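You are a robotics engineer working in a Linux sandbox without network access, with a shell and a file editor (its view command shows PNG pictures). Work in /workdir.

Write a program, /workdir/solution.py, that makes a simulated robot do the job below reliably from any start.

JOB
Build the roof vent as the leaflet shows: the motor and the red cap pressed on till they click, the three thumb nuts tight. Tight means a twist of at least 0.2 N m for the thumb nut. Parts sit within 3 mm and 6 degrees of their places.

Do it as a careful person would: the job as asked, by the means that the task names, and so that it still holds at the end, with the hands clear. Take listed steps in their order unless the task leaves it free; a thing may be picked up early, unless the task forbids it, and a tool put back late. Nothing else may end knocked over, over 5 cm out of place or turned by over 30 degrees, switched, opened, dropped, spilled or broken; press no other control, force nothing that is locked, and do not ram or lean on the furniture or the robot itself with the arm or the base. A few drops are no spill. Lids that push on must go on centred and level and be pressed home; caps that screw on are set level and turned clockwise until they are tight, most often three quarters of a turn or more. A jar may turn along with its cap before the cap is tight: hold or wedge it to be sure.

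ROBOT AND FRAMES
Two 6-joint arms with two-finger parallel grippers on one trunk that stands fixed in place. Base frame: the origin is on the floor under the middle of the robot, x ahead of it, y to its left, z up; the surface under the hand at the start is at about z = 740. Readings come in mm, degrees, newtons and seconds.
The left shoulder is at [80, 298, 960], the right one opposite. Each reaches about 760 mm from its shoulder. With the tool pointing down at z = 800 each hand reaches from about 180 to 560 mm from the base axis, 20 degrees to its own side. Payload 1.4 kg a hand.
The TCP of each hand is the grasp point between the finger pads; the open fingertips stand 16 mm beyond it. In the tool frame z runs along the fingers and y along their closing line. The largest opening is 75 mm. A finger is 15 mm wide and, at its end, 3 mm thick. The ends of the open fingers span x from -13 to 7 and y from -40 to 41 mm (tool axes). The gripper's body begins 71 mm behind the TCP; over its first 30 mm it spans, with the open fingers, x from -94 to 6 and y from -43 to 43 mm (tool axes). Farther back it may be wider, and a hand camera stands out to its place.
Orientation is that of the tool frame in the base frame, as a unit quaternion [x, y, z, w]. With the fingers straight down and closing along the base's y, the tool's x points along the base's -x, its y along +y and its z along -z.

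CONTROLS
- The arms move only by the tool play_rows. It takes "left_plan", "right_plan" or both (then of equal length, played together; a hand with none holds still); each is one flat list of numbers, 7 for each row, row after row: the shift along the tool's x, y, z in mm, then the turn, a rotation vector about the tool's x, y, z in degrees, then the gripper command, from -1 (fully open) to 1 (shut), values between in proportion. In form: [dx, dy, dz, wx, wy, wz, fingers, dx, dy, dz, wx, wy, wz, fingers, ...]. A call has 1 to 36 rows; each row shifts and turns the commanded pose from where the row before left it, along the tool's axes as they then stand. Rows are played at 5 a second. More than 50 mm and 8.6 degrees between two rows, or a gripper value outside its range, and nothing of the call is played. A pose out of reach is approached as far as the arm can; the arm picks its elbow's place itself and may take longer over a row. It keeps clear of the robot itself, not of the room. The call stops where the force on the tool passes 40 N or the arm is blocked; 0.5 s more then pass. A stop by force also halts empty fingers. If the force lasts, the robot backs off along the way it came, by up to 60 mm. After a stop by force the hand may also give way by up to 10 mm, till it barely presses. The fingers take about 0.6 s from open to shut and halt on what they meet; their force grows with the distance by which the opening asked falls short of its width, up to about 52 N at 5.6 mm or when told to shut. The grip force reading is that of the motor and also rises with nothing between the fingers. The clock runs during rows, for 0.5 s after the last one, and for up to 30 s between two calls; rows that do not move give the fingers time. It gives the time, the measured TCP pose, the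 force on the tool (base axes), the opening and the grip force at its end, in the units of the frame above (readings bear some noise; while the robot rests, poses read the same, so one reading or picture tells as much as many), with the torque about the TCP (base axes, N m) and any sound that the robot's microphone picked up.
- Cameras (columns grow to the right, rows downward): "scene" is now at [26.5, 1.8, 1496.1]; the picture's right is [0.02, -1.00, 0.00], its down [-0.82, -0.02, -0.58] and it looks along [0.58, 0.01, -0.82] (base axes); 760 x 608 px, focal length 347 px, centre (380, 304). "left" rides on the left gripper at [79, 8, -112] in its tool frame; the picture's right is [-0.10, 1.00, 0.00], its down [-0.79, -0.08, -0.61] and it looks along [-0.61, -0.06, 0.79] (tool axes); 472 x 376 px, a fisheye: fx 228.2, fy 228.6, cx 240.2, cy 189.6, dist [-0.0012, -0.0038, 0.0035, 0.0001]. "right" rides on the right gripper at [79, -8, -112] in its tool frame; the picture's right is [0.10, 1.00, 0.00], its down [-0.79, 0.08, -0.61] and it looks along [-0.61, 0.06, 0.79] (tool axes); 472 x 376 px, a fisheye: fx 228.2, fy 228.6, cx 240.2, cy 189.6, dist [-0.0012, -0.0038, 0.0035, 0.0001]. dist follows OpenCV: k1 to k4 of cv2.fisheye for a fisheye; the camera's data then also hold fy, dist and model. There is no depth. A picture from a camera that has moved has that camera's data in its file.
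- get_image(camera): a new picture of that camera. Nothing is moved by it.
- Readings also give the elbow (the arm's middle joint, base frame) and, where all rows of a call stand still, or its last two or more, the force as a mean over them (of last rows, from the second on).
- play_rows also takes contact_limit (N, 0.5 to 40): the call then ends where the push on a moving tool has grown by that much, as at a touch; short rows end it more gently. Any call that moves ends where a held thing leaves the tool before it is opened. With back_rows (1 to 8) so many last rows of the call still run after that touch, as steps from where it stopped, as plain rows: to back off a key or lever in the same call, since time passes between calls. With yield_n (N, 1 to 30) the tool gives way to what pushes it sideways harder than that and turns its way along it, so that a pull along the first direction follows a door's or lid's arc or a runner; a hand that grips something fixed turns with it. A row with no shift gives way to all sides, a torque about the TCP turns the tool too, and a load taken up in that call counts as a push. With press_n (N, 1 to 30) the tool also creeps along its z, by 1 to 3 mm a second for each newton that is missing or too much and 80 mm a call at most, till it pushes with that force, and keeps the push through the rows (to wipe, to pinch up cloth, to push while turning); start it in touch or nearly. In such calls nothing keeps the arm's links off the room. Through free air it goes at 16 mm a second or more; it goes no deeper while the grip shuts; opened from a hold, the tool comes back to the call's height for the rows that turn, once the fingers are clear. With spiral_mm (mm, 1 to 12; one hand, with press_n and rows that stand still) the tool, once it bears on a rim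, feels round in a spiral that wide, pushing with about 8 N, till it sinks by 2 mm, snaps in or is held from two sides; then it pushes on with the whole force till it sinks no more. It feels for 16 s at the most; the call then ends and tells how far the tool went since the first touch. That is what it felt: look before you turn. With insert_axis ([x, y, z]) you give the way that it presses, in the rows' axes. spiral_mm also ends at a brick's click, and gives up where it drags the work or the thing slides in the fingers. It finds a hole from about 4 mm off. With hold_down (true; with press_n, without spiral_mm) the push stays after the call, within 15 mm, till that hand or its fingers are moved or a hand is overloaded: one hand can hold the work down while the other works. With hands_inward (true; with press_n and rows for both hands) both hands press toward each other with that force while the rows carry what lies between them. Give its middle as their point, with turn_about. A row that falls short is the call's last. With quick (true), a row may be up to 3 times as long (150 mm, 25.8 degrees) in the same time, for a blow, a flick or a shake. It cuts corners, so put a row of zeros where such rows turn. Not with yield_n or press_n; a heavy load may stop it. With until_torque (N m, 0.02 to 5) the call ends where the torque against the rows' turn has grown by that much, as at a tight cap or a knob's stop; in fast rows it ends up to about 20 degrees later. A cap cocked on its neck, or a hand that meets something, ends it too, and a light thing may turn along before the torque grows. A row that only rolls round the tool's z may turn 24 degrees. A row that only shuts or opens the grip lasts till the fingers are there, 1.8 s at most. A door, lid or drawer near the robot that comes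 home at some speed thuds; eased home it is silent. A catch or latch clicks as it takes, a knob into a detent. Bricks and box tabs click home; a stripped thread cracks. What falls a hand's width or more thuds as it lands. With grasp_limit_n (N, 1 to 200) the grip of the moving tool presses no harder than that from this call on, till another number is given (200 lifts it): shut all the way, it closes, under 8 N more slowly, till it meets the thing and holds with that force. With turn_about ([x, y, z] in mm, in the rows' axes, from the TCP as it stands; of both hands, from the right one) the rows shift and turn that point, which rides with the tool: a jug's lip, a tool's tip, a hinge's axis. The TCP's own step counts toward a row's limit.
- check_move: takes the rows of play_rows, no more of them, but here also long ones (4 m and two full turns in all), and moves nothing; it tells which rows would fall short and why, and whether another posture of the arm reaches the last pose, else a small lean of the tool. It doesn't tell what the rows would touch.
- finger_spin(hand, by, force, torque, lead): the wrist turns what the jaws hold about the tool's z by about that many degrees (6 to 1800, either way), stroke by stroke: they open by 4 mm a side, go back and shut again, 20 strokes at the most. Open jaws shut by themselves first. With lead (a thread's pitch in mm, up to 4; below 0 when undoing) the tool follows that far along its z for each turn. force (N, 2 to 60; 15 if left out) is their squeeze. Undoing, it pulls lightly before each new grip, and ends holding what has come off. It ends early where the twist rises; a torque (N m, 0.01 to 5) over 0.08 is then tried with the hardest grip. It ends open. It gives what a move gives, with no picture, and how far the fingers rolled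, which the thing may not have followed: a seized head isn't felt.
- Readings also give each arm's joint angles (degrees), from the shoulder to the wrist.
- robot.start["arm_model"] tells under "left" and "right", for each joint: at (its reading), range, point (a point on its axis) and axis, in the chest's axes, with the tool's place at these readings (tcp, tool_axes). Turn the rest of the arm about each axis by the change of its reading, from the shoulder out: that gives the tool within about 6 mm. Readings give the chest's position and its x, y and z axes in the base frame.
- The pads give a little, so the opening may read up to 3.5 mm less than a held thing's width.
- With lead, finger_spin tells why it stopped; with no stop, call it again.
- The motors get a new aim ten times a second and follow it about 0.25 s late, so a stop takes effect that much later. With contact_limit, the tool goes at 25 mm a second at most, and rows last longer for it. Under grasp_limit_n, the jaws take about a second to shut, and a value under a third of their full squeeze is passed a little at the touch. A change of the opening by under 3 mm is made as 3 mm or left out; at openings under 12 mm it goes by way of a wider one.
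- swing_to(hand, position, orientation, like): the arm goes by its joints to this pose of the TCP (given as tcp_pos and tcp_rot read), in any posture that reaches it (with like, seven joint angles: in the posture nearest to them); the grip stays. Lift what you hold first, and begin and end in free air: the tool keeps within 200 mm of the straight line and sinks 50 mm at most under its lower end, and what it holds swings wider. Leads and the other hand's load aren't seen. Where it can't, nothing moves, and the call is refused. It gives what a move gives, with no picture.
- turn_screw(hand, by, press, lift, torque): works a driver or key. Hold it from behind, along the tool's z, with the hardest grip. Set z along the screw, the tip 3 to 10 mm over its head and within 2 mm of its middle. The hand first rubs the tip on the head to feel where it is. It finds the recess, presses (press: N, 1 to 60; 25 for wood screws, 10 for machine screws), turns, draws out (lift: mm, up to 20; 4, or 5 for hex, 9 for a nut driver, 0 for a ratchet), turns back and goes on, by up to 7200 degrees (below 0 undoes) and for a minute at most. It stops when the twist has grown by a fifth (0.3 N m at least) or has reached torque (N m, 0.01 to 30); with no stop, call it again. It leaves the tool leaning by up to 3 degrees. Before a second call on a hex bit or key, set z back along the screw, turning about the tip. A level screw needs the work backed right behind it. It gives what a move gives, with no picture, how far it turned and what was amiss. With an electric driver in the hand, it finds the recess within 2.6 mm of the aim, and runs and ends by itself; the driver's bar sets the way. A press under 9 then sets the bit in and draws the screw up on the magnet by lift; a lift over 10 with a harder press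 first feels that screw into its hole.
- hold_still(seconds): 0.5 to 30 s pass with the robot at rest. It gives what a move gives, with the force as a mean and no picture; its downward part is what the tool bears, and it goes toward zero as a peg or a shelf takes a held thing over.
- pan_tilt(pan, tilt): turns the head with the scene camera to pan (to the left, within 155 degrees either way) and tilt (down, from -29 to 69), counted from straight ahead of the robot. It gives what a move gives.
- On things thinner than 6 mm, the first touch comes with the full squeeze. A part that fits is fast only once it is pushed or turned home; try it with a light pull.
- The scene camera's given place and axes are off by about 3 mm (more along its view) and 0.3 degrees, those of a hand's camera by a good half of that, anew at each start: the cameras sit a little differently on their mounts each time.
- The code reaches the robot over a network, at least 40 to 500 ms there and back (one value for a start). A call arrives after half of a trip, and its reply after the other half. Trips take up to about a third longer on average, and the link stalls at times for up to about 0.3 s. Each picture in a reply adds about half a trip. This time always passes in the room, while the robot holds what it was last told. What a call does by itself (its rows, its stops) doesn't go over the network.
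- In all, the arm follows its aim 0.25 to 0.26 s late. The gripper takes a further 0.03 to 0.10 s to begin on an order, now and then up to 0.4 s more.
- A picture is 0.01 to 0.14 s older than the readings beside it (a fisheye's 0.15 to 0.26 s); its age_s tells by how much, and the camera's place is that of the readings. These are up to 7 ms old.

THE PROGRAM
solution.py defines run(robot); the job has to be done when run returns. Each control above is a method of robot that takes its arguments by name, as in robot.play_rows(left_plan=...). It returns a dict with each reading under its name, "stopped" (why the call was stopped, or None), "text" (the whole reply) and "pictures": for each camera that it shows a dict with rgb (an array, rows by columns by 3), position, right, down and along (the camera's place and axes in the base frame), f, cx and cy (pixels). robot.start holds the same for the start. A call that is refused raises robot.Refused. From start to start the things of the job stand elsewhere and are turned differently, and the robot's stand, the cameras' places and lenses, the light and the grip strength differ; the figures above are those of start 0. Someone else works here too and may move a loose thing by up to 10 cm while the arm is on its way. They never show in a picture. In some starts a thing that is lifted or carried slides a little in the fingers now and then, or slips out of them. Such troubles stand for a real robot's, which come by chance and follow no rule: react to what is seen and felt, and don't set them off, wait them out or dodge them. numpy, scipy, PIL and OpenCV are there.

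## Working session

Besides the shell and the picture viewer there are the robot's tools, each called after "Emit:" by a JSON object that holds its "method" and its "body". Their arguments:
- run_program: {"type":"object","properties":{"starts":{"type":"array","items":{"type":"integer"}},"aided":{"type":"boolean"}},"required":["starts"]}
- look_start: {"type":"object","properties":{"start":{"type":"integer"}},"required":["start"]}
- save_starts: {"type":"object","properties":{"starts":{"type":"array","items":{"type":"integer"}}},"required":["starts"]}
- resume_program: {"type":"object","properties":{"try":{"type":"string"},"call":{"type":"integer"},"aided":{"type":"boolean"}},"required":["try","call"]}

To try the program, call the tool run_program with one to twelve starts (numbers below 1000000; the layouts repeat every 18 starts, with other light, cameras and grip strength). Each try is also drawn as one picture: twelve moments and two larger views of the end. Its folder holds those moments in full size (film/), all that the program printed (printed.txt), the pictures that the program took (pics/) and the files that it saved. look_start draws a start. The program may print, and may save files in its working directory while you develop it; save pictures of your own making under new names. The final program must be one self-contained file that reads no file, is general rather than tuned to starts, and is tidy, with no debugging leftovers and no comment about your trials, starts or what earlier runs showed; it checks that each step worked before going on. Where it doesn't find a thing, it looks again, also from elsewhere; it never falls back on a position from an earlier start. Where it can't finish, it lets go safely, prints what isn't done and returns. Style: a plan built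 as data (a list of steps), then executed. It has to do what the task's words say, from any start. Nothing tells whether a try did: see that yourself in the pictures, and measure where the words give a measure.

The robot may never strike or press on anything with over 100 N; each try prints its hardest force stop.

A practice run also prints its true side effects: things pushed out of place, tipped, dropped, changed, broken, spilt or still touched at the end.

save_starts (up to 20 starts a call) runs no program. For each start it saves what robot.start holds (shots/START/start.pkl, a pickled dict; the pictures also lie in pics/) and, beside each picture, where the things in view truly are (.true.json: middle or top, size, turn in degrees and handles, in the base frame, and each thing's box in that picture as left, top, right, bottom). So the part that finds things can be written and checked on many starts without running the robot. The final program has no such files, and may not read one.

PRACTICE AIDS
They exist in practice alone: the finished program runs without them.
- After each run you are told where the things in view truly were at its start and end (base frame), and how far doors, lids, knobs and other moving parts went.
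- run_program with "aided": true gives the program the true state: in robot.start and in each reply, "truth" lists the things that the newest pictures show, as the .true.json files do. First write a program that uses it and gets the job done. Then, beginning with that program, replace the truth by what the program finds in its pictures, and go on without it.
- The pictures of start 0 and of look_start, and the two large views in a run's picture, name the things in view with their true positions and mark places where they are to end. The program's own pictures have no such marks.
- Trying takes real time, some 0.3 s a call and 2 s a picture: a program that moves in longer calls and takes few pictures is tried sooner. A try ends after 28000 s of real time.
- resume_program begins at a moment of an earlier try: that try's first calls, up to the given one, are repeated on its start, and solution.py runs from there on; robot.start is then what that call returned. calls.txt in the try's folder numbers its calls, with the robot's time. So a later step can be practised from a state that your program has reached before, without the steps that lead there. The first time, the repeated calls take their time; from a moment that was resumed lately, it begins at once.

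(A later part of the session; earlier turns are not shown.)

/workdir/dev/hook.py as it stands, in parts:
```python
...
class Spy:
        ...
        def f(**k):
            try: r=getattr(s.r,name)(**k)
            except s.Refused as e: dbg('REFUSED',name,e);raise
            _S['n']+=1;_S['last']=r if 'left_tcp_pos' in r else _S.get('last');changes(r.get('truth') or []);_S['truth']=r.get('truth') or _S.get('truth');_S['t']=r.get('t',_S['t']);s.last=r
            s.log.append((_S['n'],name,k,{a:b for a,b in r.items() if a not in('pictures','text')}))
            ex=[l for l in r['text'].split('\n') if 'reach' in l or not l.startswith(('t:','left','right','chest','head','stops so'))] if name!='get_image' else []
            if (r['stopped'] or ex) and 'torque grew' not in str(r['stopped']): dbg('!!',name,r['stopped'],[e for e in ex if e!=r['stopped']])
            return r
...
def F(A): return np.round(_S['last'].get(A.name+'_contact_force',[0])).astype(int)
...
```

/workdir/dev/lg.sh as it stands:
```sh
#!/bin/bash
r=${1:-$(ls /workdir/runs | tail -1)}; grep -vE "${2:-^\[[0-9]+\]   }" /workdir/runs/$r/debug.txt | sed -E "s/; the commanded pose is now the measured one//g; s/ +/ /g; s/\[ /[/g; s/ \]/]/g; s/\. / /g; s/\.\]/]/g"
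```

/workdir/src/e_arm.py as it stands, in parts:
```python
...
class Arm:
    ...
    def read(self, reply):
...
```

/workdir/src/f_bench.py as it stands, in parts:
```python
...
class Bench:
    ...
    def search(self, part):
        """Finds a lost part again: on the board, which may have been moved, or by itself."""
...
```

Emit:
{"method": "run_program", "body": {"starts": [124,125,126,127,128,129,130,131,132,133,134,135], "aided": true}}

```text
start 124: the program ran to its end; ended at 1850 s after 764 calls; force stops 0; side effects: none; picture: runs/028_start124/film.png
truly, at the start (base frame, mm): fan wheel middle [678.0, 180.0, 752.0], turned -101.0 degrees; fly screen middle [740.0, 376.0, 764.0], turned -98.0 degrees; vent dome middle [516.0, -308.0, 768.0], turned -84.0 degrees; spacer sleeve middle [493.0, 218.0, 777.0], turned -121.0 degrees; spacer sleeve middle [467.0, 175.0, 777.0], turned -121.0 degrees; spacer sleeve middle [441.0, 132.0, 777.0], turned -121.0 degrees; fan motor middle [516.0, 264.0, 786.0], turned -121.0 degrees; shaft cap middle [468.0, 293.0, 761.0], turned -121.0 degrees; thumb nut middle [444.0, 246.0, 759.0], turned -121.0 degrees; thumb nut middle [419.0, 203.0, 759.0], turned -121.0 degrees; thumb nut middle [393.0, 160.0, 759.0], turned -121.0 degrees; parts board middle [456.0, 210.0, 752.0], turned -121.0 degrees
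truly, at the end (base frame, mm): fly screen middle [581.0, 1.0, 820.0], turned -157.0 degrees; vent dome middle [579.0, -1.0, 854.0], turned -90.0 degrees; spacer sleeve middle [540.0, -67.0, 821.0], turned -105.0 degrees; thumb nut middle [541.0, -66.0, 857.0], turned 175.0 degrees; thumb nut middle [540.0, 67.0, 857.0], turned -168.0 degrees; thumb nut middle [656.0, 0.0, 857.0], turned -155.0 degrees; parts board middle [454.0, 210.0, 752.0], turned -121.0 degrees
The roof vent is built.

start 125: the program ran to its end; ended at 1655 s after 754 calls; force stops 0; side effects: none; picture: runs/028_start125/film.png
truly, at the start (base frame, mm): fan wheel middle [673.0, 218.0, 752.0], turned -120.0 degrees; fly screen middle [705.0, 378.0, 764.0], turned -103.0 degrees; vent dome middle [526.0, -303.0, 768.0], turned -88.0 degrees; spacer sleeve middle [493.0, 305.0, 777.0], turned -76.0 degrees; spacer sleeve middle [505.0, 256.0, 777.0], turned -76.0 degrees; spacer sleeve middle [517.0, 208.0, 777.0], turned -76.0 degrees; fan motor middle [477.0, 354.0, 786.0], turned -76.0 degrees; shaft cap middle [423.0, 341.0, 761.0], turned -76.0 degrees; thumb nut middle [439.0, 291.0, 759.0], turned -76.0 degrees; thumb nut middle [451.0, 243.0, 759.0], turned -76.0 degrees; thumb nut middle [463.0, 194.0, 759.0], turned -76.0 degrees; parts board middle [472.0, 274.0, 752.0], turned -76.0 degrees
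truly, at the end (base frame, mm): fly screen middle [579.0, 2.0, 820.0], turned -140.0 degrees; vent dome middle [578.0, 0.0, 854.0], turned -90.0 degrees; spacer sleeve middle [540.0, -67.0, 821.0], turned -109.0 degrees; thumb nut middle [541.0, -67.0, 857.0], turned -144.0 degrees; thumb nut middle [541.0, 67.0, 857.0], turned -121.0 degrees; thumb nut middle [656.0, 0.0, 857.0], turned -117.0 degrees; parts board middle [470.0, 274.0, 752.0], turned -76.0 degrees
nut 0: the nut does not come tight; trying again
The roof vent is built.

start 126: the program ran to its end; ended at 2497 s after 983 calls; force stops 0; side effects: none; picture: runs/028_start126/film.png
truly, at the start (base frame, mm): fan wheel middle [627.0, 190.0, 752.0], turned -73.0 degrees; fly screen middle [667.0, 398.0, 764.0], turned -61.0 degrees; vent dome middle [560.0, -235.0, 768.0], turned -93.0 degrees; spacer sleeve middle [479.0, 293.0, 777.0], turned -80.0 degrees; spacer sleeve middle [487.0, 244.0, 777.0], turned -80.0 degrees; spacer sleeve middle [496.0, 195.0, 777.0], turned -80.0 degrees; fan motor middle [466.0, 344.0, 786.0], turned -80.0 degrees; shaft cap middle [411.0, 335.0, 761.0], turned -80.0 degrees; thumb nut middle [424.0, 284.0, 759.0], turned -80.0 degrees; thumb nut middle [432.0, 235.0, 759.0], turned -80.0 degrees; thumb nut middle [441.0, 185.0, 759.0], turned -80.0 degrees; parts board middle [456.0, 264.0, 752.0], turned -80.0 degrees
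truly, at the end (base frame, mm): fly screen middle [580.0, 1.0, 820.0], turned -96.0 degrees; vent dome middle [578.0, 1.0, 854.0], turned -90.0 degrees; spacer sleeve middle [540.0, -66.0, 821.0], turned -107.0 degrees; spacer sleeve middle [540.0, 67.0, 821.0], turned -130.0 degrees; thumb nut middle [541.0, -66.0, 857.0], turned -162.0 degrees; thumb nut middle [540.0, 67.0, 857.0], turned -119.0 degrees; thumb nut middle [656.0, 0.0, 857.0], turned -104.0 degrees; parts board middle [454.0, 264.0, 752.0], turned -80.0 degrees
sleeve 0: the sleeve is not where it was; trying again
dome: the dome is not where it was; trying again
nut 2: the nut does not come tight; trying again
nut 2: the nut does not come tight; trying again
The roof vent is built.

start 127: the program ran to its end; ended at 721 s after 383 calls; force stops 0; side effects: none; picture: runs/028_start127/film.png
truly, at the start (base frame, mm): fan wheel middle [665.0, 217.0, 752.0], turned -97.0 degrees; fly screen middle [687.0, 395.0, 764.0], turned -65.0 degrees; vent dome middle [583.0, -308.0, 768.0], turned -98.0 degrees; spacer sleeve middle [525.0, 264.0, 777.0], turned -93.0 degrees; spacer sleeve middle [523.0, 214.0, 777.0], turned -93.0 degrees; spacer sleeve middle [520.0, 164.0, 777.0], turned -93.0 degrees; fan motor middle [524.0, 316.0, 786.0], turned -93.0 degrees; shaft cap middle [468.0, 319.0, 761.0], turned -93.0 degrees; thumb nut middle [469.0, 267.0, 759.0], turned -93.0 degrees; thumb nut middle [467.0, 217.0, 759.0], turned -93.0 degrees; thumb nut middle [465.0, 167.0, 759.0], turned -93.0 degrees; parts board middle [496.0, 240.0, 752.0], turned -93.0 degrees
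truly, at the end (base frame, mm): fly screen middle [580.0, 2.0, 820.0], turned -114.0 degrees; vent dome middle [580.0, 1.0, 854.0], turned -90.0 degrees; spacer sleeve middle [541.0, -67.0, 821.0], turned -113.0 degrees; thumb nut middle [470.0, 268.0, 759.0], turned -92.0 degrees; thumb nut middle [468.0, 219.0, 759.0], turned -92.0 degrees; thumb nut middle [454.0, 172.0, 761.0], turned -93.0 degrees; parts board middle [497.0, 242.0, 752.0], turned -92.0 degrees
sleeve 0: the sleeve is not where it was; trying again
sleeve 0: the sleeve is not where it was; trying again
nut 0: the left arm was stopped (out of reach); trying again
nut 0: the left arm cannot reach there; trying again
nut 0: the thumb nut is not where it was; trying again
nut 0: the left arm cannot reach there; trying again
nut 0: the left arm cannot reach there; trying again
Stopped: the left arm cannot reach there. Not done: nut 0, nut 1, nut 2.

start 128: the program ran to its end; ended at 1696 s after 729 calls; force stops 0; side effects: none; picture: runs/028_start128/film.png
truly, at the start (base frame, mm): fan wheel middle [639.0, 223.0, 752.0], turned -90.0 degrees; fly screen middle [631.0, 372.0, 764.0], turned -77.0 degrees; vent dome middle [504.0, -244.0, 768.0], turned -72.0 degrees; spacer sleeve middle [509.0, 304.0, 777.0], turned -92.0 degrees; spacer sleeve middle [507.0, 254.0, 777.0], turned -92.0 degrees; spacer sleeve middle [506.0, 204.0, 777.0], turned -92.0 degrees; fan motor middle [507.0, 356.0, 786.0], turned -92.0 degrees; shaft cap middle [451.0, 358.0, 761.0], turned -92.0 degrees; thumb nut middle [453.0, 306.0, 759.0], turned -92.0 degrees; thumb nut middle [452.0, 256.0, 759.0], turned -92.0 degrees; thumb nut middle [450.0, 206.0, 759.0], turned -92.0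 degrees; parts board middle [480.0, 280.0, 752.0], turned -92.0 degrees
truly, at the end (base frame, mm): fly screen middle [579.0, 1.0, 820.0], turned -121.0 degrees; vent dome middle [578.0, 0.0, 854.0], turned -90.0 degrees; spacer sleeve middle [540.0, -67.0, 821.0], turned -128.0 degrees; thumb nut middle [541.0, -67.0, 857.0], turned -169.0 degrees; thumb nut middle [540.0, 67.0, 857.0], turned -134.0 degrees; thumb nut middle [656.0, 0.0, 857.0], turned -128.0 degrees; parts board middle [479.0, 280.0, 752.0], turned -92.0 degrees
The roof vent is built.

start 129: the program ran to its end; ended at 1885 s after 887 calls; force stops 0; side effects: none; picture: runs/028_start129/film.png
truly, at the start (base frame, mm): fan wheel middle [667.0, 208.0, 752.0], turned -80.0 degrees; fly screen middle [611.0, 362.0, 764.0], turned -78.0 degrees; vent dome middle [561.0, -284.0, 768.0], turned -88.0 degrees; spacer sleeve middle [494.0, 260.0, 777.0], turned -89.0 degrees; spacer sleeve middle [495.0, 210.0, 777.0], turned -89.0 degrees; spacer sleeve middle [495.0, 160.0, 777.0], turned -89.0 degrees; fan motor middle [489.0, 312.0, 786.0], turned -89.0 degrees; shaft cap middle [434.0, 311.0, 761.0], turned -89.0 degrees; thumb nut middle [438.0, 259.0, 759.0], turned -89.0 degrees; thumb nut middle [439.0, 209.0, 759.0], turned -89.0 degrees; thumb nut middle [439.0, 159.0, 759.0], turned -89.0 degrees; parts board middle [466.0, 235.0, 752.0], turned -89.0 degrees
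truly, at the end (base frame, mm): fly screen middle [580.0, 1.0, 820.0], turned -128.0 degrees; vent dome middle [579.0, 0.0, 854.0], turned -91.0 degrees; spacer sleeve middle [540.0, -67.0, 821.0], turned -121.0 degrees; thumb nut middle [541.0, -67.0, 857.0], turned -153.0 degrees; thumb nut middle [541.0, 67.0, 857.0], turned -129.0 degrees; thumb nut middle [656.0, 0.0, 857.0], turned -166.0 degrees; parts board middle [465.0, 235.0, 752.0], turned -89.0 degrees
The roof vent is built.

start 130: the program ran to its end; ended at 1575 s after 680 calls; force stops 0; side effects: none; picture: runs/028_start130/film.png
truly, at the start (base frame, mm): fan wheel middle [561.0, 177.0, 752.0], turned -113.0 degrees; fly screen middle [577.0, 393.0, 764.0], turned -60.0 degrees; vent dome middle [548.0, -307.0, 768.0], turned -63.0 degrees; spacer sleeve middle [441.0, 290.0, 777.0], turned -91.0 degrees; spacer sleeve middle [440.0, 240.0, 777.0], turned -91.0 degrees; spacer sleeve middle [439.0, 190.0, 777.0], turned -91.0 degrees; fan motor middle [438.0, 343.0, 786.0], turned -91.0 degrees; shaft cap middle [382.0, 344.0, 761.0], turned -91.0 degrees; thumb nut middle [385.0, 292.0, 759.0], turned -91.0 degrees; thumb nut middle [384.0, 242.0, 759.0], turned -91.0 degrees; thumb nut middle [383.0, 192.0, 759.0], turned -91.0 degrees; parts board middle [413.0, 266.0, 752.0], turned -91.0 degrees
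truly, at the end (base frame, mm): fly screen middle [580.0, 1.0, 820.0], turned -96.0 degrees; vent dome middle [578.0, 0.0, 854.0], turned -90.0 degrees; spacer sleeve middle [540.0, -67.0, 821.0], turned -126.0 degrees; thumb nut middle [540.0, -67.0, 857.0], turned -142.0 degrees; thumb nut middle [540.0, 67.0, 857.0], turned -135.0 degrees; thumb nut middle [656.0, 0.0, 857.0], turned -106.0 degrees; parts board middle [412.0, 266.0, 752.0], turned -91.0 degrees
The roof vent is built.

start 131: the program ran to its end; ended at 1832 s after 869 calls; force stops 0; side effects: none; picture: runs/028_start131/film.png
truly, at the start (base frame, mm): fan wheel middle [701.0, 193.0, 752.0], turned -115.0 degrees; fly screen middle [713.0, 383.0, 764.0], turned -51.0 degrees; vent dome middle [513.0, -254.0, 768.0], turned -111.0 degrees; spacer sleeve middle [438.0, 264.0, 777.0], turned -61.0 degrees; spacer sleeve middle [463.0, 221.0, 777.0], turned -61.0 degrees; spacer sleeve middle [487.0, 177.0, 777.0], turned -61.0 degrees; fan motor middle [409.0, 308.0, 786.0], turned -61.0 degrees; shaft cap middle [360.0, 281.0, 761.0], turned -61.0 degrees; thumb nut middle [389.0, 237.0, 759.0], turned -61.0 degrees; thumb nut middle [414.0, 194.0, 759.0], turned -61.0 degrees; thumb nut middle [438.0, 150.0, 759.0], turned -61.0 degrees; parts board middle [426.0, 229.0, 752.0], turned -61.0 degrees
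truly, at the end (base frame, mm): fly screen middle [580.0, 1.0, 820.0], turned -125.0 degrees; vent dome middle [579.0, 0.0, 854.0], turned -91.0 degrees; spacer sleeve middle [540.0, -66.0, 821.0], turned -106.0 degrees; thumb nut middle [541.0, -66.0, 857.0], turned -123.0 degrees; thumb nut middle [540.0, 67.0, 857.0], turned -93.0 degrees; thumb nut middle [656.0, 0.0, 857.0], turned -112.0 degrees; parts board middle [424.0, 229.0, 752.0], turned -61.0 degrees
nut 0: the left arm was stopped (out of reach); trying again
nut 2: the thumb nut is not where it was; trying again
The roof vent is built.

start 132: the program ran to its end; ended at 2568 s after 1441 calls; force stops 0; side effects: none; picture: runs/028_start132/film.png
truly, at the start (base frame, mm): fan wheel middle [659.0, 207.0, 752.0], turned -86.0 degrees; fly screen middle [686.0, 367.0, 764.0], turned -58.0 degrees; vent dome middle [513.0, -282.0, 768.0], turned -113.0 degrees; spacer sleeve middle [538.0, 279.0, 777.0], turned -92.0 degrees; spacer sleeve middle [536.0, 229.0, 777.0], turned -92.0 degrees; spacer sleeve middle [534.0, 179.0, 777.0], turned -92.0 degrees; fan motor middle [536.0, 331.0, 786.0], turned -92.0 degrees; shaft cap middle [480.0, 334.0, 761.0], turned -92.0 degrees; thumb nut middle [482.0, 282.0, 759.0], turned -92.0 degrees; thumb nut middle [480.0, 232.0, 759.0], turned -92.0 degrees; thumb nut middle [478.0, 182.0, 759.0], turned -92.0 degrees
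truly, at the end (base frame, mm): fly screen middle [581.0, 1.0, 820.0], turned -111.0 degrees; vent dome middle [580.0, 0.0, 854.0], turned -90.0 degrees; spacer sleeve middle [540.0, -66.0, 821.0], turned -126.0 degrees; spacer sleeve middle [540.0, 67.0, 821.0], turned -145.0 degrees; thumb nut middle [541.0, -67.0, 857.0], turned -157.0 degrees; thumb nut middle [540.0, 67.0, 857.0], turned -131.0 degrees; thumb nut middle [656.0, 0.0, 857.0], turned -138.0 degrees; parts board middle [507.0, 255.0, 752.0], turned -92.0 degrees
screen: the fly screen does not go in; trying again
screen: the fly screen does not go in; trying again
nut 0: the thumb nut does not show at its seat; trying again
nut 2: the thumb nut is not where it was; trying again
nut 2: the thumb nut does not show at its seat; trying again
nut 2: the left arm was stopped (stopped in row 16 (left hand): the arm was blocked; the commanded pose is now the measured one); trying again
The roof vent is built.

start 133: the program ran to its end; ended at 2745 s after 1076 calls; force stops 0; side effects: none; picture: runs/028_start133/film.png
truly, at the start (base frame, mm): fan wheel middle [621.0, 217.0, 752.0], turned -107.0 degrees; fly screen middle [705.0, 368.0, 764.0], turned -102.0 degrees; vent dome middle [506.0, -245.0, 768.0], turned -79.0 degrees; spacer sleeve middle [444.0, 258.0, 777.0], turned -116.0 degrees; spacer sleeve middle [423.0, 213.0, 777.0], turned -116.0 degrees; spacer sleeve middle [401.0, 167.0, 777.0], turned -116.0 degrees; fan motor middle [463.0, 306.0, 786.0], turned -116.0 degrees; shaft cap middle [413.0, 330.0, 761.0], turned -116.0 degrees; thumb nut middle [394.0, 282.0, 759.0], turned -116.0 degrees; thumb nut middle [372.0, 237.0, 759.0], turned -116.0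 degrees; thumb nut middle [350.0, 192.0, 759.0], turned -116.0 degrees; parts board middle [408.0, 247.0, 752.0], turned -116.0 degrees
truly, at the end (base frame, mm): fly screen middle [580.0, 1.0, 820.0], turned -148.0 degrees; vent dome middle [579.0, 0.0, 854.0], turned -90.0 degrees; spacer sleeve middle [540.0, -66.0, 821.0], turned -140.0 degrees; spacer sleeve middle [541.0, 67.0, 821.0], turned -176.0 degrees; thumb nut middle [540.0, -67.0, 857.0], turned 179.0 degrees; thumb nut middle [540.0, 67.0, 857.0], turned -176.0 degrees; thumb nut middle [656.0, 0.0, 857.0], turned -172.0 degrees; parts board middle [407.0, 247.0, 752.0], turned -115.0 degrees
sleeve 0: the sleeve is not where it was; trying again
nut 0: the nut does not show on its stud; trying again
nut 0: the nut does not show on its stud; trying again
nut 0: the nut does not show on its stud; trying again
nut 1: the nut does not come tight; trying again
nut 2: the nut does not come tight; trying again
The roof vent is built.

start 134: the program ran to its end; ended at 1539 s after 668 calls; force stops 0; side effects: none; picture: runs/028_start134/film.png
truly, at the start (base frame, mm): fan wheel middle [668.0, 184.0, 752.0], turned -87.0 degrees; fly screen middle [702.0, 356.0, 764.0], turned -77.0 degrees; vent dome middle [533.0, -285.0, 768.0], turned -109.0 degrees; spacer sleeve middle [536.0, 294.0, 777.0], turned -99.0 degrees; spacer sleeve middle [528.0, 245.0, 777.0], turned -99.0 degrees; spacer sleeve middle [521.0, 195.0, 777.0], turned -99.0 degrees; fan motor middle [540.0, 346.0, 786.0], turned -99.0 degrees; shaft cap middle [485.0, 355.0, 761.0], turned -99.0 degrees; thumb nut middle [481.0, 303.0, 759.0], turned -99.0 degrees; thumb nut middle [473.0, 253.0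, 759.0], turned -99.0 degrees; thumb nut middle [466.0, 204.0, 759.0], turned -99.0 degrees; parts board middle [505.0, 274.0, 752.0], turned -99.0 degrees
truly, at the end (base frame, mm): fly screen middle [580.0, 1.0, 820.0], turned -109.0 degrees; vent dome middle [578.0, 1.0, 854.0], turned -90.0 degrees; spacer sleeve middle [540.0, -66.0, 821.0], turned -148.0 degrees; thumb nut middle [541.0, -66.0, 857.0], turned -156.0 degrees; thumb nut middle [540.0, 67.0, 857.0], turned -151.0 degrees; thumb nut middle [656.0, 0.0, 857.0], turned -136.0 degrees; parts board middle [502.0, 274.0, 752.0], turned -99.0 degrees
The roof vent is built.

start 135: the program ran to its end; ended at 1154 s after 542 calls; force stops 0; side effects: none; picture: runs/028_start135/film.png
truly, at the start (base frame, mm): fan wheel middle [615.0, 181.0, 752.0], turned -80.0 degrees; fly screen middle [641.0, 380.0, 764.0], turned -76.0 degrees; vent dome middle [454.0, -272.0, 768.0], turned -104.0 degrees; spacer sleeve middle [456.0, 311.0, 777.0], turned -80.0 degrees; spacer sleeve middle [465.0, 262.0, 777.0], turned -80.0 degrees; spacer sleeve middle [474.0, 212.0, 777.0], turned -80.0 degrees; fan motor middle [443.0, 361.0, 786.0], turned -80.0 degrees; shaft cap middle [388.0, 352.0, 761.0], turned -80.0 degrees; thumb nut middle [401.0, 301.0, 759.0], turned -80.0 degrees; thumb nut middle [410.0, 252.0, 759.0], turned -80.0 degrees; thumb nut middle [419.0, 203.0, 759.0], turned -80.0 degrees; parts board middle [433.0, 281.0, 752.0], turned -80.0 degrees
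truly, at the end (base frame, mm): fly screen middle [580.0, 1.0, 820.0], turned -96.0 degrees; vent dome middle [578.0, 0.0, 854.0], turned -90.0 degrees; spacer sleeve middle [541.0, -67.0, 821.0], turned -115.0 degrees; spacer sleeve middle [540.0, 67.0, 821.0], turned -147.0 degrees; thumb nut middle [400.0, 301.0, 759.0], turned -80.0 degrees; thumb nut middle [409.0, 252.0, 759.0], turned -80.0 degrees; thumb nut middle [656.0, 0.0, 857.0], turned -123.0 degrees; parts board middle [432.0, 281.0, 752.0], turned -80.0 degrees
nut 0: the thumb nut does not show at its seat; trying again
nut 0: the nut does not come tight; trying again
nut 0: the nut does not show on its stud; trying again
nut 0: the nut does not show on its stud; trying again
nut 0: the nut does not show on its stud; trying again
Stopped: the nut does not show on its stud. Not done: nut 0, nut 1, nut 2.
```

```bash
cd /workdir; grep -h "heard" runs/028_*/debug.txt | sed -E 's/^\[[0-9]+\] //' | sort | uniq -c; cat > dev/nu.py <<'E'
import sys,re,glob
for run in sorted(glob.glob(f'/workdir/runs/{sys.argv[1]}_*')):
    for part in open(run+'/debug.txt').read().split(' STEP ')[9:]:
        S=[l for l in part.split('\n') if 'STROKE' in l];o=[]
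        for l in S[-int(sys.argv[2]):]:
            m=re.search(r'STROKE (\S+).* T (\S+) F.* nut (\S+) TRUE.* y(\S+) t\S+ f(\S+)',l);o.append(f"y{m[4]}{'!' if m[1]!='None' else ''}({m[2]})" if m else '?')
        print(run[-3:],part[:5],len(S),*o,'est',m[3] if S else '')
E
python dev/nu.py 028 6
```

```text
     24 !! play_rows None ['heard: snap']
124 nut 0 42 y-132!(-0.21) y-142(0.24) y-154(0.65) y-155!(-0.05) y-155!(0.1) y-155!(0.13) est 110.3
124 nut 1 27 y-30(0.11) y-122(0.11) y-160(0.28) y-168(0.61) y-168!(-0.17) y-168!(0.11) est 108.9
124 nut 2 31 y-157(0.15) y177(0.66) y176(0.53) y175(0.51) y175!(-0.15) y175!(-0.24) est 109.3
125 nut 0 47 y-116!(-0.01) y-116!(-0.19) y-117(0.26) y-117(0.35) y-117!(-0.44) y-118!(-0.17) est 110.3
125 nut 1 25 y-180(0.08) y86(0.09) y-8(0.05) y-104(0.13) y-120!(-0.3) y-121!(-0.23) est 109.4
125 nut 2 25 y91(0.06) y-6(0.09) y-100(0.09) y-144(0.32) y-144!(0.13) y-144!(0.09) est 109.5
126 nut 0 46 y-21(0.08) y-69(0.11) y-85!(0.05) y-103(0.07) y-104!(-0.02) y-105!(-0.06) est 110.3
126 nut 1 28 y-114(0.26) y-115(0.26) y-116(0.31) y-117(0.33) y-119!(-0.1) y-119!(-0.02) est 109.6
126 nut 2 54 y-161(0.05) y-162(0.06) y-162!(-0.04) y-162(0.02) y-162!(0.02) y-162!(-0.03) est 109.3
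127 nut 0 0 est 
128 nut 0 39 y-12(0.09) y-72(0.1) y-103!(-0.2) y-128(0.64) y-128!(-0.02) y-129!(0.12) est 110.3
128 nut 1 25 y171!(-0.08) y76(0.11) y-21(0.05) y-117(0.26) y-128!(-0.23) y-134!(-0.29) est 109.3
128 nut 2 29 y-158(0.32) y-167!(0.09) y-167!(-0.2) y-168(0.36) y-168!(-0.19) y-169!(-0.02) est 109.5
129 nut 0 73 y-166(0.43) y-166(0.42) y-166!(-0.29) y-166(0.42) y-166!(-0.21) y-166!(-0.27) est 110.1
129 nut 1 25 y101(0.1) y3(0.04) y-92(0.11) y-127(0.17) y-128!(-0.19) y-129!(-0.24) est 109.0
129 nut 2 30 y-146(0.32) y-151(0.43) y-152(0.34) y-153(0.55) y-153!(-0.23) y-153!(-0.11) est 108.9
130 nut 0 37 y109(0.09) y48(0.07) y-12(0.09) y-71(0.12) y-100!(-0.3) y-106!(-0.31) est 110.3
130 nut 1 27 y71(0.05) y-27(0.09) y-118(0.37) y-131(0.32) y-134!(-0.29) y-135!(-0.09) est 109.4
130 nut 2 26 y79(0.14) y-11(0.09) y-100(0.1) y-134!(-0.02) y-138!(-0.2) y-142!(-0.35) est 109.5
131 nut 0 61 y-111(0.51) y-111!(0.05) y-112(0.39) y-112!(-0.01) y-112!(-0.14) y-112!(-0.16) est 110.3
131 nut 1 24 y-127(0.05) y139(0.1) y42(0.09) y-56(0.1) y-93!(-0.17) y-93!(-0.12) est 108.9
131 nut 2 34 y-121(0.53) y-122(0.45) y-122!(-0.14) y-123(0.64) y-123!(-0.1) y-123!(-0.15) est 109.0
132 nut 0 54 y-135(0.25) y-135(0.03) y-136(0.19) y-136(0.16) y-138!(-0.1) y-138!(0.13) est 109.2
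132 nut 1 26 y54!(-0.07) y-42(0.03) y-123(0.11) y-130(0.29) y-131!(-0.16) y-131!(0.09) est 109.1
132 nut 2 35 y-155(0.55) y-155(0.68) y-156!(-0.26) y-157(0.53) y-157!(-0.25) y-157!(-0.04) est 109.5
133 nut 0 70 y-173(0.1) y-173!(-0.19) y-173(0.07) y-173(0.04) y-173!(-0.19) y-173!(-0.22) est 110.3
133 nut 1 44 y-175(0.63) y-176(0.5) y-176(0.57) y-176!(-0.07) y-176!(-0.19) y-177!(0.13) est 108.9
133 nut 2 36 y-108(0.09) y-177(0.45) y-177!(-0.25) y-180(0.52) y-180!(-0.03) y179!(-0.17) est 109.3
134 nut 0 40 y-131(0.56) y-133(0.49) y-136(0.36) y-136(0.26) y-136!(-0.46) y-136!(-0.31) est 110.3
134 nut 1 24 y171(0.07) y75(0.06) y-22(0.02) y-118(0.08) y-150!(-0.18) y-151!(-0.35) est 109.4
134 nut 2 24 y153(0.09) y56(0.1) y-41(0.09) y-135(0.08) y-154!(-0.34) y-156!(-0.27) est 109.3
135 nut 0 47 y-120(0.4) y-121!(0.06) y-121(0.36) y-122(0.42) y-122(0.3) y-123(0.36) est 108.6
```

```bash
cd /workdir; s(){ dev/lg.sh 028_start$1 | sed -n "/STEP nut $2/,/STEP nut $3/p" | grep -E "STROKE|RECOVER|INSPECT|^.[0-9]+. stroke|!!" | sed -E 's/stopped in row ([0-9]+) \(le?r?i?/STOP\1/; s/TRUE//' | cut -c1-140 | tail -$4; echo; }; s 126 2 3 36; s 126 0 1 7; s 133 0 1 38
```

```text
[845] STROKE STOP18 gap 25.6 grip 36.9 T -0.01 F [3 -1 4] z 129.1 nut 109.3  [541 -66 117] y-152 t0 f110 t 2100.5
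[851] STROKE None gap 25.6 grip 36.9 T 0.35 F [-6 2 0] z 128.3 nut 109.4  [541 -66 117] y-153 t0 f110 t 2115.1
[855] STROKE None gap 25.5 grip 32.8 T 0.39 F [-8 3 0] z 129.1 nut 109.5  [541 -66 117] y-154 t0 f110 t 2127.5
[858] STROKE None gap 25.5 grip 31.2 T 0.4 F [-8 3 0] z 130.4 nut 109.4  [541 -66 117] y-154 t0 f110 t 2138.6
[862] STROKE None gap 25.5 grip 31.8 T 0.51 F [-8 5 1] z 128.0 nut 109.3  [541 -66 117] y-155 t0 f110 t 2151.5
[866] !! play_rows STOP12ft hand): the held thing left the tool []
[866] STROKE STOP12 gap 19.6 grip 1.0 T 0.09 F [-2 2 1] z 136.7 nut 109.4  [541 -66 117] y-155 t0 f110 t 2162.4
[871] STROKE None gap 25.5 grip 31.6 T 0.43 F [-8 3 0] z 127.9 nut 109.4  [541 -66 117] y-156 t0 f110 t 2175.2
[875] STROKE None gap 25.5 grip 31.4 T 0.3 F [-6 2 0] z 128.3 nut 109.3  [541 -66 117] y-156 t0 f110 t 2188.8
[875] RECOVER nut 2 Trouble('the nut does not come tight') ['carry_out', 'screw_down']
[880] INSPECT nut 2 True [0.6 109.1] seat 110.3  [541 -66 117] y-156 t0 f110
[880] stroke r 65 [(74, 48, 1), (-22, 48, 1)]
[886] STROKE None gap 25.5 grip 29.3 T 0.29 F [-5 -5 1] z 129.1 nut 108.9  [541 -66 117] y-157 t0 f110 t 2231.8
[890] STROKE stopped in row 6 (ri gap 25.5 grip 30.3 T -0.01 F [-3 1 -1] z 129.5 nut 109.1  [541 -66 117] y-157 t0 f110 t 2241.1
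[895] !! play_rows stopped in row 10 (right hand): the held thing left the tool []
[895] STROKE stopped in row 10 (r gap 19.4 grip 0.0 T -0.05 F [0 0 0] z 139.2 nut 109.1  [541 -66 117] y-157 t0 f110 t 2250.4
[901] STROKE stopped in row 6 (ri gap 25.3 grip 30.9 T -0.14 F [-2 1 0] z 129.9 nut 109.1  [541 -66 117] y-157 t0 f110 t 2260.8
[907] STROKE None gap 25.3 grip 31.6 T 0.24 F [-3 -3 0] z 128.6 nut 109.2  [541 -66 117] y-158 t0 f110 t 2274.3
[911] STROKE None gap 25.5 grip 30.8 T 0.2 F [-3 -4 0] z 130.7 nut 109.2  [541 -66 117] y-158 t0 f110 t 2286.9
[915] STROKE stopped in row 11 (r gap 25.5 grip 40.7 T -0.07 F [-1 -1 1] z 127.8 nut 109.1  [541 -66 117] y-159 t0 f110 t 2298.1
[920] STROKE None gap 25.3 grip 31.6 T 0.19 F [-3 -3 0] z 130.1 nut 109.2  [541 -66 117] y-159 t0 f110 t 2310.3
[924] STROKE None gap 25.5 grip 39.2 T 0.27 F [-3 -5 0] z 128.1 nut 109.1  [541 -66 117] y-159 t0 f110 t 2322.8
[928] STROKE None gap 25.5 grip 31.8 T 0.17 F [-2 -4 0] z 130.2 nut 109.2  [541 -66 117] y-160 t0 f110 t 2334.9
[932] STROKE None gap 25.5 grip 39.2 T 0.2 F [-3 -4 0] z 129.8 nut 109.2  [541 -66 117] y-160 t0 f110 t 2346.9
[932] RECOVER nut 2 Trouble('the nut does not come tight') ['carry_out', 'screw_down']
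[938] INSPECT nut 2 True [0.5 109.4] seat 110.3  [541 -66 117] y-160 t0 f110
[938] stroke r 65 [(74, 48, 1), (-22, 48, 1)]
[944] STROKE None gap 25.5 grip 29.4 T 0.13 F [-4 -4 0] z 130.7 nut 109.2  [541 -66 117] y-160 t0 f110 t 2388.6
[948] STROKE None gap 25.5 grip 29.3 T 0.09 F [-2 -3 0] z 130.0 nut 109.2  [541 -66 117] y-161 t0 f110 t 2401.8
[952] STROKE None gap 25.5 grip 28.9 T 0.08 F [-3 -4 0] z 130.7 nut 109.2  [541 -66 117] y-161 t0 f110 t 2414.3
[956] STROKE None gap 25.5 grip 39.4 T 0.05 F [-3 -4 1] z 129.6 nut 109.2  [541 -66 117] y-161 t0 f110 t 2426.7
[960] STROKE None gap 25.5 grip 40.2 T 0.06 F [-2 -3 0] z 128.1 nut 109.2  [541 -66 117] y-162 t0 f110 t 2439.0
[964] STROKE stopped in row 6 (ri gap 25.6 grip 32.2 T -0.04 F [-3 0 0] z 131.7 nut 109.2  [541 -66 117] y-162 t0 f110 t 2449.3
[969] STROKE None gap 25.5 grip 40.2 T 0.02 F [-2 -3 0] z 130.5 nut 109.3  [541 -66 117] y-162 t0 f110 t 2460.8
[972] STROKE stopped in row 6 (ri gap 25.5 grip 31.2 T 0.02 F [-1 -1 0] z 130.8 nut 109.3  [541 -66 117] y-162 t0 f110 t 2469.5
[976] STROKE stopped in row 17 (r gap 25.6 grip 32.7 T -0.03 F [0 0 3] z 130.5 nut 109.3  [541 -66 117] y-162 t0 f110 t 2480.8

[531] STROKE None gap 26.0 grip 30.2 T 0.08 F [-9 4 0] z 128.6 nut 110.3  [656 0 118] y-21 t0 f110 t 1205.2
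[534] STROKE None gap 25.5 grip 25.5 T 0.11 F [-8 4 0] z 131.6 nut 110.3  [656 0 117] y-69 t0 f110 t 1213.1
[540] !! play_rows STOP8ft hand): the held thing left the tool []
[540] STROKE STOP8 gap 20.1 grip 0.1 T 0.05 F [-2 0 2] z 138.1 nut 110.3  [656 0 117] y-85 t0 f110 t 1224.3
[547] STROKE None gap 25.6 grip 33.1 T 0.07 F [-7 3 0] z 130.1 nut 110.3  [656 0 117] y-103 t0 f110 t 1237.1
[552] STROKE STOP4 gap 25.5 grip 36.6 T -0.02 F [-6 3 0] z 130.6 nut 110.3  [656 0 117] y-104 t0 f110 t 1246.2
[558] STROKE STOP4 gap 25.6 grip 32.6 T -0.06 F [-6 3 -3] z 133.0 nut 110.3  [656 0 117] y-105 t0 f110 t 1255.2

[503] !! play_rows STOP9ft hand): the held thing left the tool []
[503] STROKE STOP9 gap 19.4 grip 0.0 T 0.09 F [-2 0 0] z 136.3 nut 110.3  [656 0 117] y-171 t0 f110 t 1195.6
[510] !! play_rows STOP8ft hand): the held thing left the tool []
[510] STROKE STOP8 gap 19.8 grip 0.0 T 0.02 F [-1 0 1] z 139.1 nut 110.3  [656 0 117] y-171 t0 f110 t 1208.8
[517] STROKE None gap 25.8 grip 57.1 T 0.39 F [-9 2 1] z 128.1 nut 110.3  [656 0 117] y-172 t0 f110 t 1221.4
[522] STROKE STOP11 gap 25.5 grip 54.8 T -0.23 F [3 -1 4] z 128.5 nut 110.3  [656 0 117] y-172 t0 f110 t 1232.8
[527] STROKE None gap 25.8 grip 57.0 T 0.35 F [-2 -1 0] z 129.5 nut 110.3  [656 0 117] y-173 t0 f110 t 1244.4
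[530] STROKE STOP4 gap 25.1 grip 52.6 T -0.11 F [-5 2 0] z 132.9 nut 110.3  [656 0 117] y-173 t0 f110 t 1251.2
[534] STROKE STOP6 gap 25.5 grip 55.4 T -0.15 F [-5 3 0] z 131.8 nut 110.3  [656 0 117] y-173 t0 f110 t 1258.6
[537] RECOVER nut 0 Lost('the nut does not show on its stud') ['carry_out', 'screw_down', 'swing_round']
[542] INSPECT nut 0 True [0.2 109.3] seat 110.3  [656 0 117] y-173 t0 f110
[542] stroke r 3 [(36, 53, 1), (18, 53, 1)]
[542] stroke l 30 [(0, 53, 1), (-54, 53, 1)]
[550] STROKE None gap 21.3 grip 0.2 T 0.05 F [-8 1 0] z 136.0 nut 109.3  [656 0 117] y-173 t0 f110 t 1302.7
[553] !! play_rows STOP7ft hand): the held thing left the tool []
[553] STROKE STOP7 gap 19.4 grip 0.1 T 0.02 F [0 0 0] z 138.4 nut 110.3  [656 0 117] y-173 t0 f110 t 1310.4
[559] STROKE None gap 25.8 grip 37.0 T 0.28 F [-7 2 0] z 128.8 nut 110.3  [656 0 117] y-173 t0 f110 t 1322.0
[562] STROKE STOP5 gap 25.5 grip 33.4 T -0.09 F [-4 2 0] z 132.3 nut 110.3  [656 0 117] y-173 t0 f110 t 1328.7
[566] STROKE STOP5 gap 25.1 grip 53.5 T -0.23 F [-4 2 0] z 132.4 nut 110.3  [656 0 117] y-173 t0 f110 t 1335.4
[569] RECOVER nut 0 Lost('the nut does not show on its stud') ['carry_out', 'screw_down', 'swing_round']
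[574] INSPECT nut 0 True [0.4 109.5] seat 110.3  [656 0 117] y-173 t0 f110
[574] stroke r 3 [(36, 53, 1), (18, 53, 1)]
[574] stroke l 30 [(0, 53, 1), (-54, 53, 1)]
[579] STROKE STOP5 gap 25.5 grip 33.9 T -0.1 F [-3 3 0] z 130.6 nut 109.5  [656 0 117] y-173 t0 f110 t 1372.6
[583] STROKE STOP5 gap 25.5 grip 33.5 T -0.17 F [-4 3 0] z 131.3 nut 110.3  [656 0 117] y-173 t0 f110 t 1379.5
[586] RECOVER nut 0 Lost('the nut does not show on its stud') ['carry_out', 'screw_down', 'swing_round']
[591] INSPECT nut 0 True [0.1 109.4] seat 110.3  [656 0 117] y-173 t0 f110
[591] stroke r 3 [(36, 53, 1), (18, 53, 1)]
[591] stroke l 30 [(0, 53, 1), (-54, 53, 1)]
[596] STROKE STOP5 gap 25.5 grip 33.8 T -0.11 F [-3 2 0] z 130.8 nut 109.4  [656 0 117] y-174 t0 f110 t 1417.1
[604] !! play_rows STOP10ft hand): the held thing left the tool []
[604] STROKE STOP10 gap 19.4 grip 0.6 T 0.01 F [1 0 1] z 138.0 nut 110.3  [656 0 117] y-174 t0 f110 t 1429.7
[611] STROKE None gap 21.7 grip 0.3 T 0.1 F [-6 2 0] z 135.5 nut 110.3  [656 0 117] y-173 t0 f110 t 1444.0
[614] STROKE STOP5 gap 25.1 grip 33.0 T -0.19 F [-4 2 0] z 132.6 nut 110.3  [656 0 117] y-173 t0 f110 t 1451.0
[621] STROKE None gap 20.5 grip 0.0 T 0.07 F [-7 2 0] z 135.6 nut 110.3  [656 0 117] y-173 t0 f110 t 1464.2
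[629] STROKE None gap 19.4 grip 0.6 T 0.04 F [-7 2 0] z 136.3 nut 110.3  [656 0 117] y-173 t0 f110 t 1478.4
[632] STROKE STOP5 gap 25.1 grip 54.2 T -0.19 F [-4 2 0] z 133.2 nut 110.3  [656 0 117] y-173 t0 f110 t 1485.3
[637] STROKE STOP5 gap 25.1 grip 54.0 T -0.22 F [-5 3 0] z 131.9 nut 110.3  [656 0 117] y-173 t0 f110 t 1493.2
```

```bash
cd /workdir; dev/lg.sh 028_start135 | sed -n '/STEP nut 0/,$p' | grep -vE "STROKE None|nut 0\[0 0" | cut -c1-190 | head -50; dev/lg.sh 028_start135 | grep -B2 "RECOVER nut 0" | grep " M[0-9]" | cut -c1-150;  dev/lg.sh 028_start133 | grep -B2 "RECOVER nut 0" | grep " M[0-9]" | cut -c1-150; cat runs/028_*/debug.txt | grep STROKE | grep "stopped in" | grep -v "f110" | cut -c1-150
```

```text
[265] STEP nut 0
[265] SNAP nut0 t 486.7
[265] stroke l 43 [(7, 53, 1), (-62, 53, 1)]
[265] grips l 34 [(-15, 53, 1), (-9, 53, 1)]
[267] M68 l[0.1 0 0.4][0.1 -0.1 -0] nut 0[0.1 -0.2 -0][0 0 0] 0.94/16 parts board[-0.6 0.7 0][0 0 -0] 1.00/71 vent 0.90/133 g2
[267] stroke l 43 [(7, 53, 1), (-62, 53, 1)]
[267] grips l 34 [(-15, 53, 1), (-9, 53, 1)]
[269] M69 l[-0.3 0 -0.1][0 0 -0] nut 0[-0.3 -0.6 -0.4][0.2 -0.1 0] 0.73/30 parts board[0.7 -0.3 0][0 0 -0.2] 0.93/125 vent 0.62/104 g2
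[271] M70 l[-0.3 0 -0][0 0 -0] nut 0[0 -0 -0.2][0.1 -0.1 -0] 0.44/27 parts board[0.1 -0 0][0 0 -0.2] 0.80/90 vent 0.11/72 g2
[273] jaws (0, 40, 7) gap 25.8 grip 39.9 F [-2 0 2]
[279] M71 l[1 1.8 -1][0.1 -0 0.2] r[0.4 -0.4 -0.2][-0 -0 -0.1] nut 0[0.8 0.2 1.1][0 -0 -0] 0.35/40 vent 0.95/169 g2
[279] sight foot [-1.6 4.7 125.2] ax [0.02 -0.01] F [0 1 0] gap 25.8 TRUE [654 4 135] y-74 t1 f127
[279] present foot [-1.6 4.7 125.2] ax [0.02 -0.01] F [0 1 0] gap 25.8 
[289] M72 l[0.1 0 0.2][0 -0 0] r[0.2 0.1 0][0 -0 -0] nut 0[0.7 -0.3 0.8][-0 -0 0] 0.44/36 vent 0.95/165 g2
[289] sight foot [-1.1 0.1 117.7] ax [0.01 0.01] F [-2 1 0] gap 25.8 TRUE [655 0 128] y-79 t4 f119
[289] align foot [-1.1 0.1 117.7] ax [0.01 0.01] F [-2 1 0] gap 25.8 
[290] dip[1.9] foot [-1.3 0.3 116.9] ax [0.01 0.01] F [0 -1 0] gap 25.8 
[291] wiggle[] foot [-0.6 1.3 110.6] ax [0.02 0] F [1 -2 6] gap 25.5 
[293] M73 l[0.2 -1.2 2.1][0.1 -0 0.2] r[-0.2 0.1 -0.2][0 0 0] nut 0[-1.2 -0.4 0.4][-0 -0 0] 0.40/35 vent 0.96/159 g3
[293] sight foot [0.5 -0.5 113.5] ax [0.02 0] F [1 -2 6] gap 25.5 TRUE [656 0 123] y-82 t0 f116
[293] stroke l 43 [(7, 53, 1), (-62, 53, 1)]
[294] thread foot [19.3 -6.3 141.1] ax [-0.08 0.04] F [-3 0 1] gap 25.3 
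[295] jaws (38.5,) gap 38.4 grip 0.1 F [-12 6 -2]
[299] M74 l[-2.3 -0.1 -3.9][0.1 0.9 0.1] r[0.1 0.1 -0][-0 -0 0] nut 0[0.8 -0.3 -1.4][-0.3 -0.1 -0] 0.28/53 vent 0.92/168 g2
[299] INSPECT nut 0 False [0.8 114.9] seat 110.3 TRUE [656 0 123] y-135 t0 f116
[299] RECOVER nut 0 Lost('the thumb nut does not show at its seat') ['carry_out', 'install']
[299] SNAP rec299 t 558.2
[300] jaws (50.4,) gap 50.4 grip 0.1 F [-2 1 -2]
[304] M75 l[0.3 0 1.1][0.1 -0.2 -0.1] r[0.3 0.2 0.7][-0 -0.1 -0] nut 0[0.2 -0.5 -1.3][0.5 -0.1 0] 0.59/32 vent 0.93/348 g2
[304] INSPECT nut 0 True [0.5 115] seat 110.3 TRUE [656 0 123] y-135 t0 f116
[304] stroke l 43 [(7, 53, 1), (-62, 53, 1)]
[355] STROKE stopped in row 15 (l gap 25.5 grip 49.7 T 0.0 F [-3 2 1] z 130.0 nut 112.9 TRUE [656 0 121] y126 t0 f113 t 701.8
[458] STROKE stopped in row 4 (le gap 25.8 grip 50.7 T -0.28 F [-5 6 -1] z 130.1 nut 110.3 TRUE [656 0 117] y-117 t0 f110 t 938.1
[482] !! play_rows stopped in row 11 (left hand): the held thing left the tool []
[482] STROKE stopped in row 11 (l gap 20.0 grip 0.2 T 0.06 F [1 -1 1] z 138.6 nut 110.3 TRUE [656 0 117] y-121 t0 f110 t 991.8
[493] RECOVER nut 0 Trouble('the nut does not come tight') ['carry_out', 'screw_down']
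[493] SNAP rec493 t 1018.3
[494] jaws (37.8,) gap 37.7 grip 0.1 F [5 -2 1]
[498] M122 l[0.1 -0.1 1.2][-0.1 -0.1 -0.1] r[0.9 -0.9 0.5][-0.1 -0.1 -0.2] nut 0[0 -0.5 -6.9][0.3 -0.1 0.1] 0.38/26 vent 0.98/344 g2
[498] INSPECT nut 0 True [0.5 109.4] seat 110.3 TRUE [656 0 117] y-122 t0 f110
[498] stroke r 44 [(63, 53, 1), (-6, 53, 1)]
[510] RECOVER nut 0 Lost('the nut does not show on its stud') ['carry_out', 'screw_down', 'swing_round']
[510] SNAP rec510 t 1058.1
[511] jaws (49.7,) gap 49.9 grip 0.1 F [0 1 0]
[512] jaws (50.9,) gap 50.8 grip 0.1 F [-4 -2 0]
[516] M125 l[0.6 1.3 0.7][0.1 -0.1 0.2] r[0.4 0 0.5][-0 0 -0.2] nut 0[0.1 -0.5 -6.8][0.1 -0.2 0] 0.42/26 vent 0.94/346 g2
[516] INSPECT nut 0 True [0.5 109.5] seat 110.3 TRUE [656 0 117] y-123 t0 f110
[516] stroke r 44 [(63, 53, 1), (-6, 53, 1)]
[520] RECOVER nut 0 Lost('the nut does not show on its stud') ['carry_out', 'screw_down', 'swing_round']
[520] SNAP rec520 t 1088.3
[299] M74 l[-2.3 -0.1 -3.9][0.1 0.9 0.1] r[0.1 0.1 -0][-0 -0 0] nut 0[0.8 -0.3 -1.4][-0.3 -0.1 -0] 0.28/53 vent 0.92/168 g2
[492] M121 l[0.1 -0.1 -0.1][-0.1 0 -0] nut 0[0 0 0][0 0 0] 0.00/0 vent 0.00/0 
[510] M124 r[-2.5 1.1 -1.4][-0.2 0.1 0.5] nut 0[0 0 0.2][0 0 0] 0.17/30 vent 1.00/15 
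[520] M126 r[-0.9 0.4 -0.6][0 0.2 0.1] nut 0[0 0 0][0 0 0] 0.00/28 vent 0.00/13 
[530] M128 r[-0.1 -0.1 0.4][0 0 0] nut 0[0 0 0][0 0 0] 0.04/27 vent 0.21/14 
[537] M128 l[1.2 1.8 0.4][0.2 -0.2 0.2] nut 0[0 0 0.1][0 0 0] 0.14/28 vent 0.82/17 
[569] M135 l[1.3 1.5 0.4][0.1 -0.2 0.4] nut 0[0 0 0.3][0 0 0] 0.17/30 vent 0.81/16 
[586] M139 l[1.1 1.3 0.6][0.2 -0.2 0.1] nut 0[0 0 -0.4][0 0 0] 0.15/27 vent 0.72/18 
[327] STROKE stopped in row 13 (l gap 25.5 grip 47.3 T -0.1 F [ 4 -2  2] z 124.8 nut 112.8 TRUE [656.   0. 121.] y88 t0 f113 t 735.3
[548] STROKE stopped in row 5 (le gap 25.5 grip 36.1 T -0.09 F [-2  2  0] z 129.9 nut 110.2 TRUE [540.  67. 119.] y88 t0 f111 t 1288.8
[689] STROKE stopped in row 4 (le gap 20.3 grip 0.1 T 0.02 F [0 0 0] z 141.4 nut 112.4 TRUE [541. -66. 120.] y-135 t0 f113 t 1650.8
[606] STROKE stopped in row 5 (le gap 25.8 grip 51.1 T -0.07 F [-3  2  3] z 131.9 nut 110.9 TRUE [541.  67. 119.] y110 t0 f111 t 1260.6
[559] STROKE stopped in row 6 (le gap 25.2 grip 32.8 T -0.08 F [-3  1  1] z 129.9 nut 110.1 TRUE [541.  67. 118.] y171 t0 f111 t 1251.6
[675] STROKE stopped in row 4 (le gap 25.5 grip 32.7 T -0.11 F [-4  3  0] z 130.3 nut 110.4 TRUE [541. -67. 118.] y-104 t0 f111 t 1573.7
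[470] STROKE stopped in row 5 (le gap 25.8 grip 46.2 T -0.09 F [-2  1  1] z 133.9 nut 113.5 TRUE [541.  67. 122.] y-14 t0 f114 t 1018.8
[481] STROKE stopped in row 5 (le gap 25.5 grip 44.7 T -0.1 F [-3  1  2] z 133.0 nut 113.0 TRUE [541.  67. 121.] y142 t0 f114 t 1046.1
[1174] STROKE stopped in row 11 (l gap 25.9 grip 46.2 T -0.11 F [ 2 -1  0] z 134.0 nut 114.1 TRUE [541.  67. 123.] y-27 t0 f115 t 1839.5
[1328] STROKE stopped in row 18 (r gap 25.9 grip 40.5 T -0.08 F [1 2 3] z 134.3 nut 114.8 TRUE [541. -67. 122.] y-176 t0 f115 t 2254.4
[404] STROKE stopped in row 5 (le gap 21.3 grip 0.1 T -0.03 F [0 0 1] z 138.8 nut 110.6 TRUE [656.   0. 120.] y119 t0 f113 t 964.3
[1025] STROKE stopped in row 19 (l gap 19.4 grip 0.3 T 0.03 F [0 0 1] z 139.2 nut 110.3 TRUE [541. -67. 119.] y-87 t0 f111 t 2598.2
[355] STROKE stopped in row 15 (l gap 25.5 grip 49.7 T 0.0 F [-3  2  1] z 130.0 nut 112.9 TRUE [656.   0. 121.] y126 t0 f113 t 701.8
```

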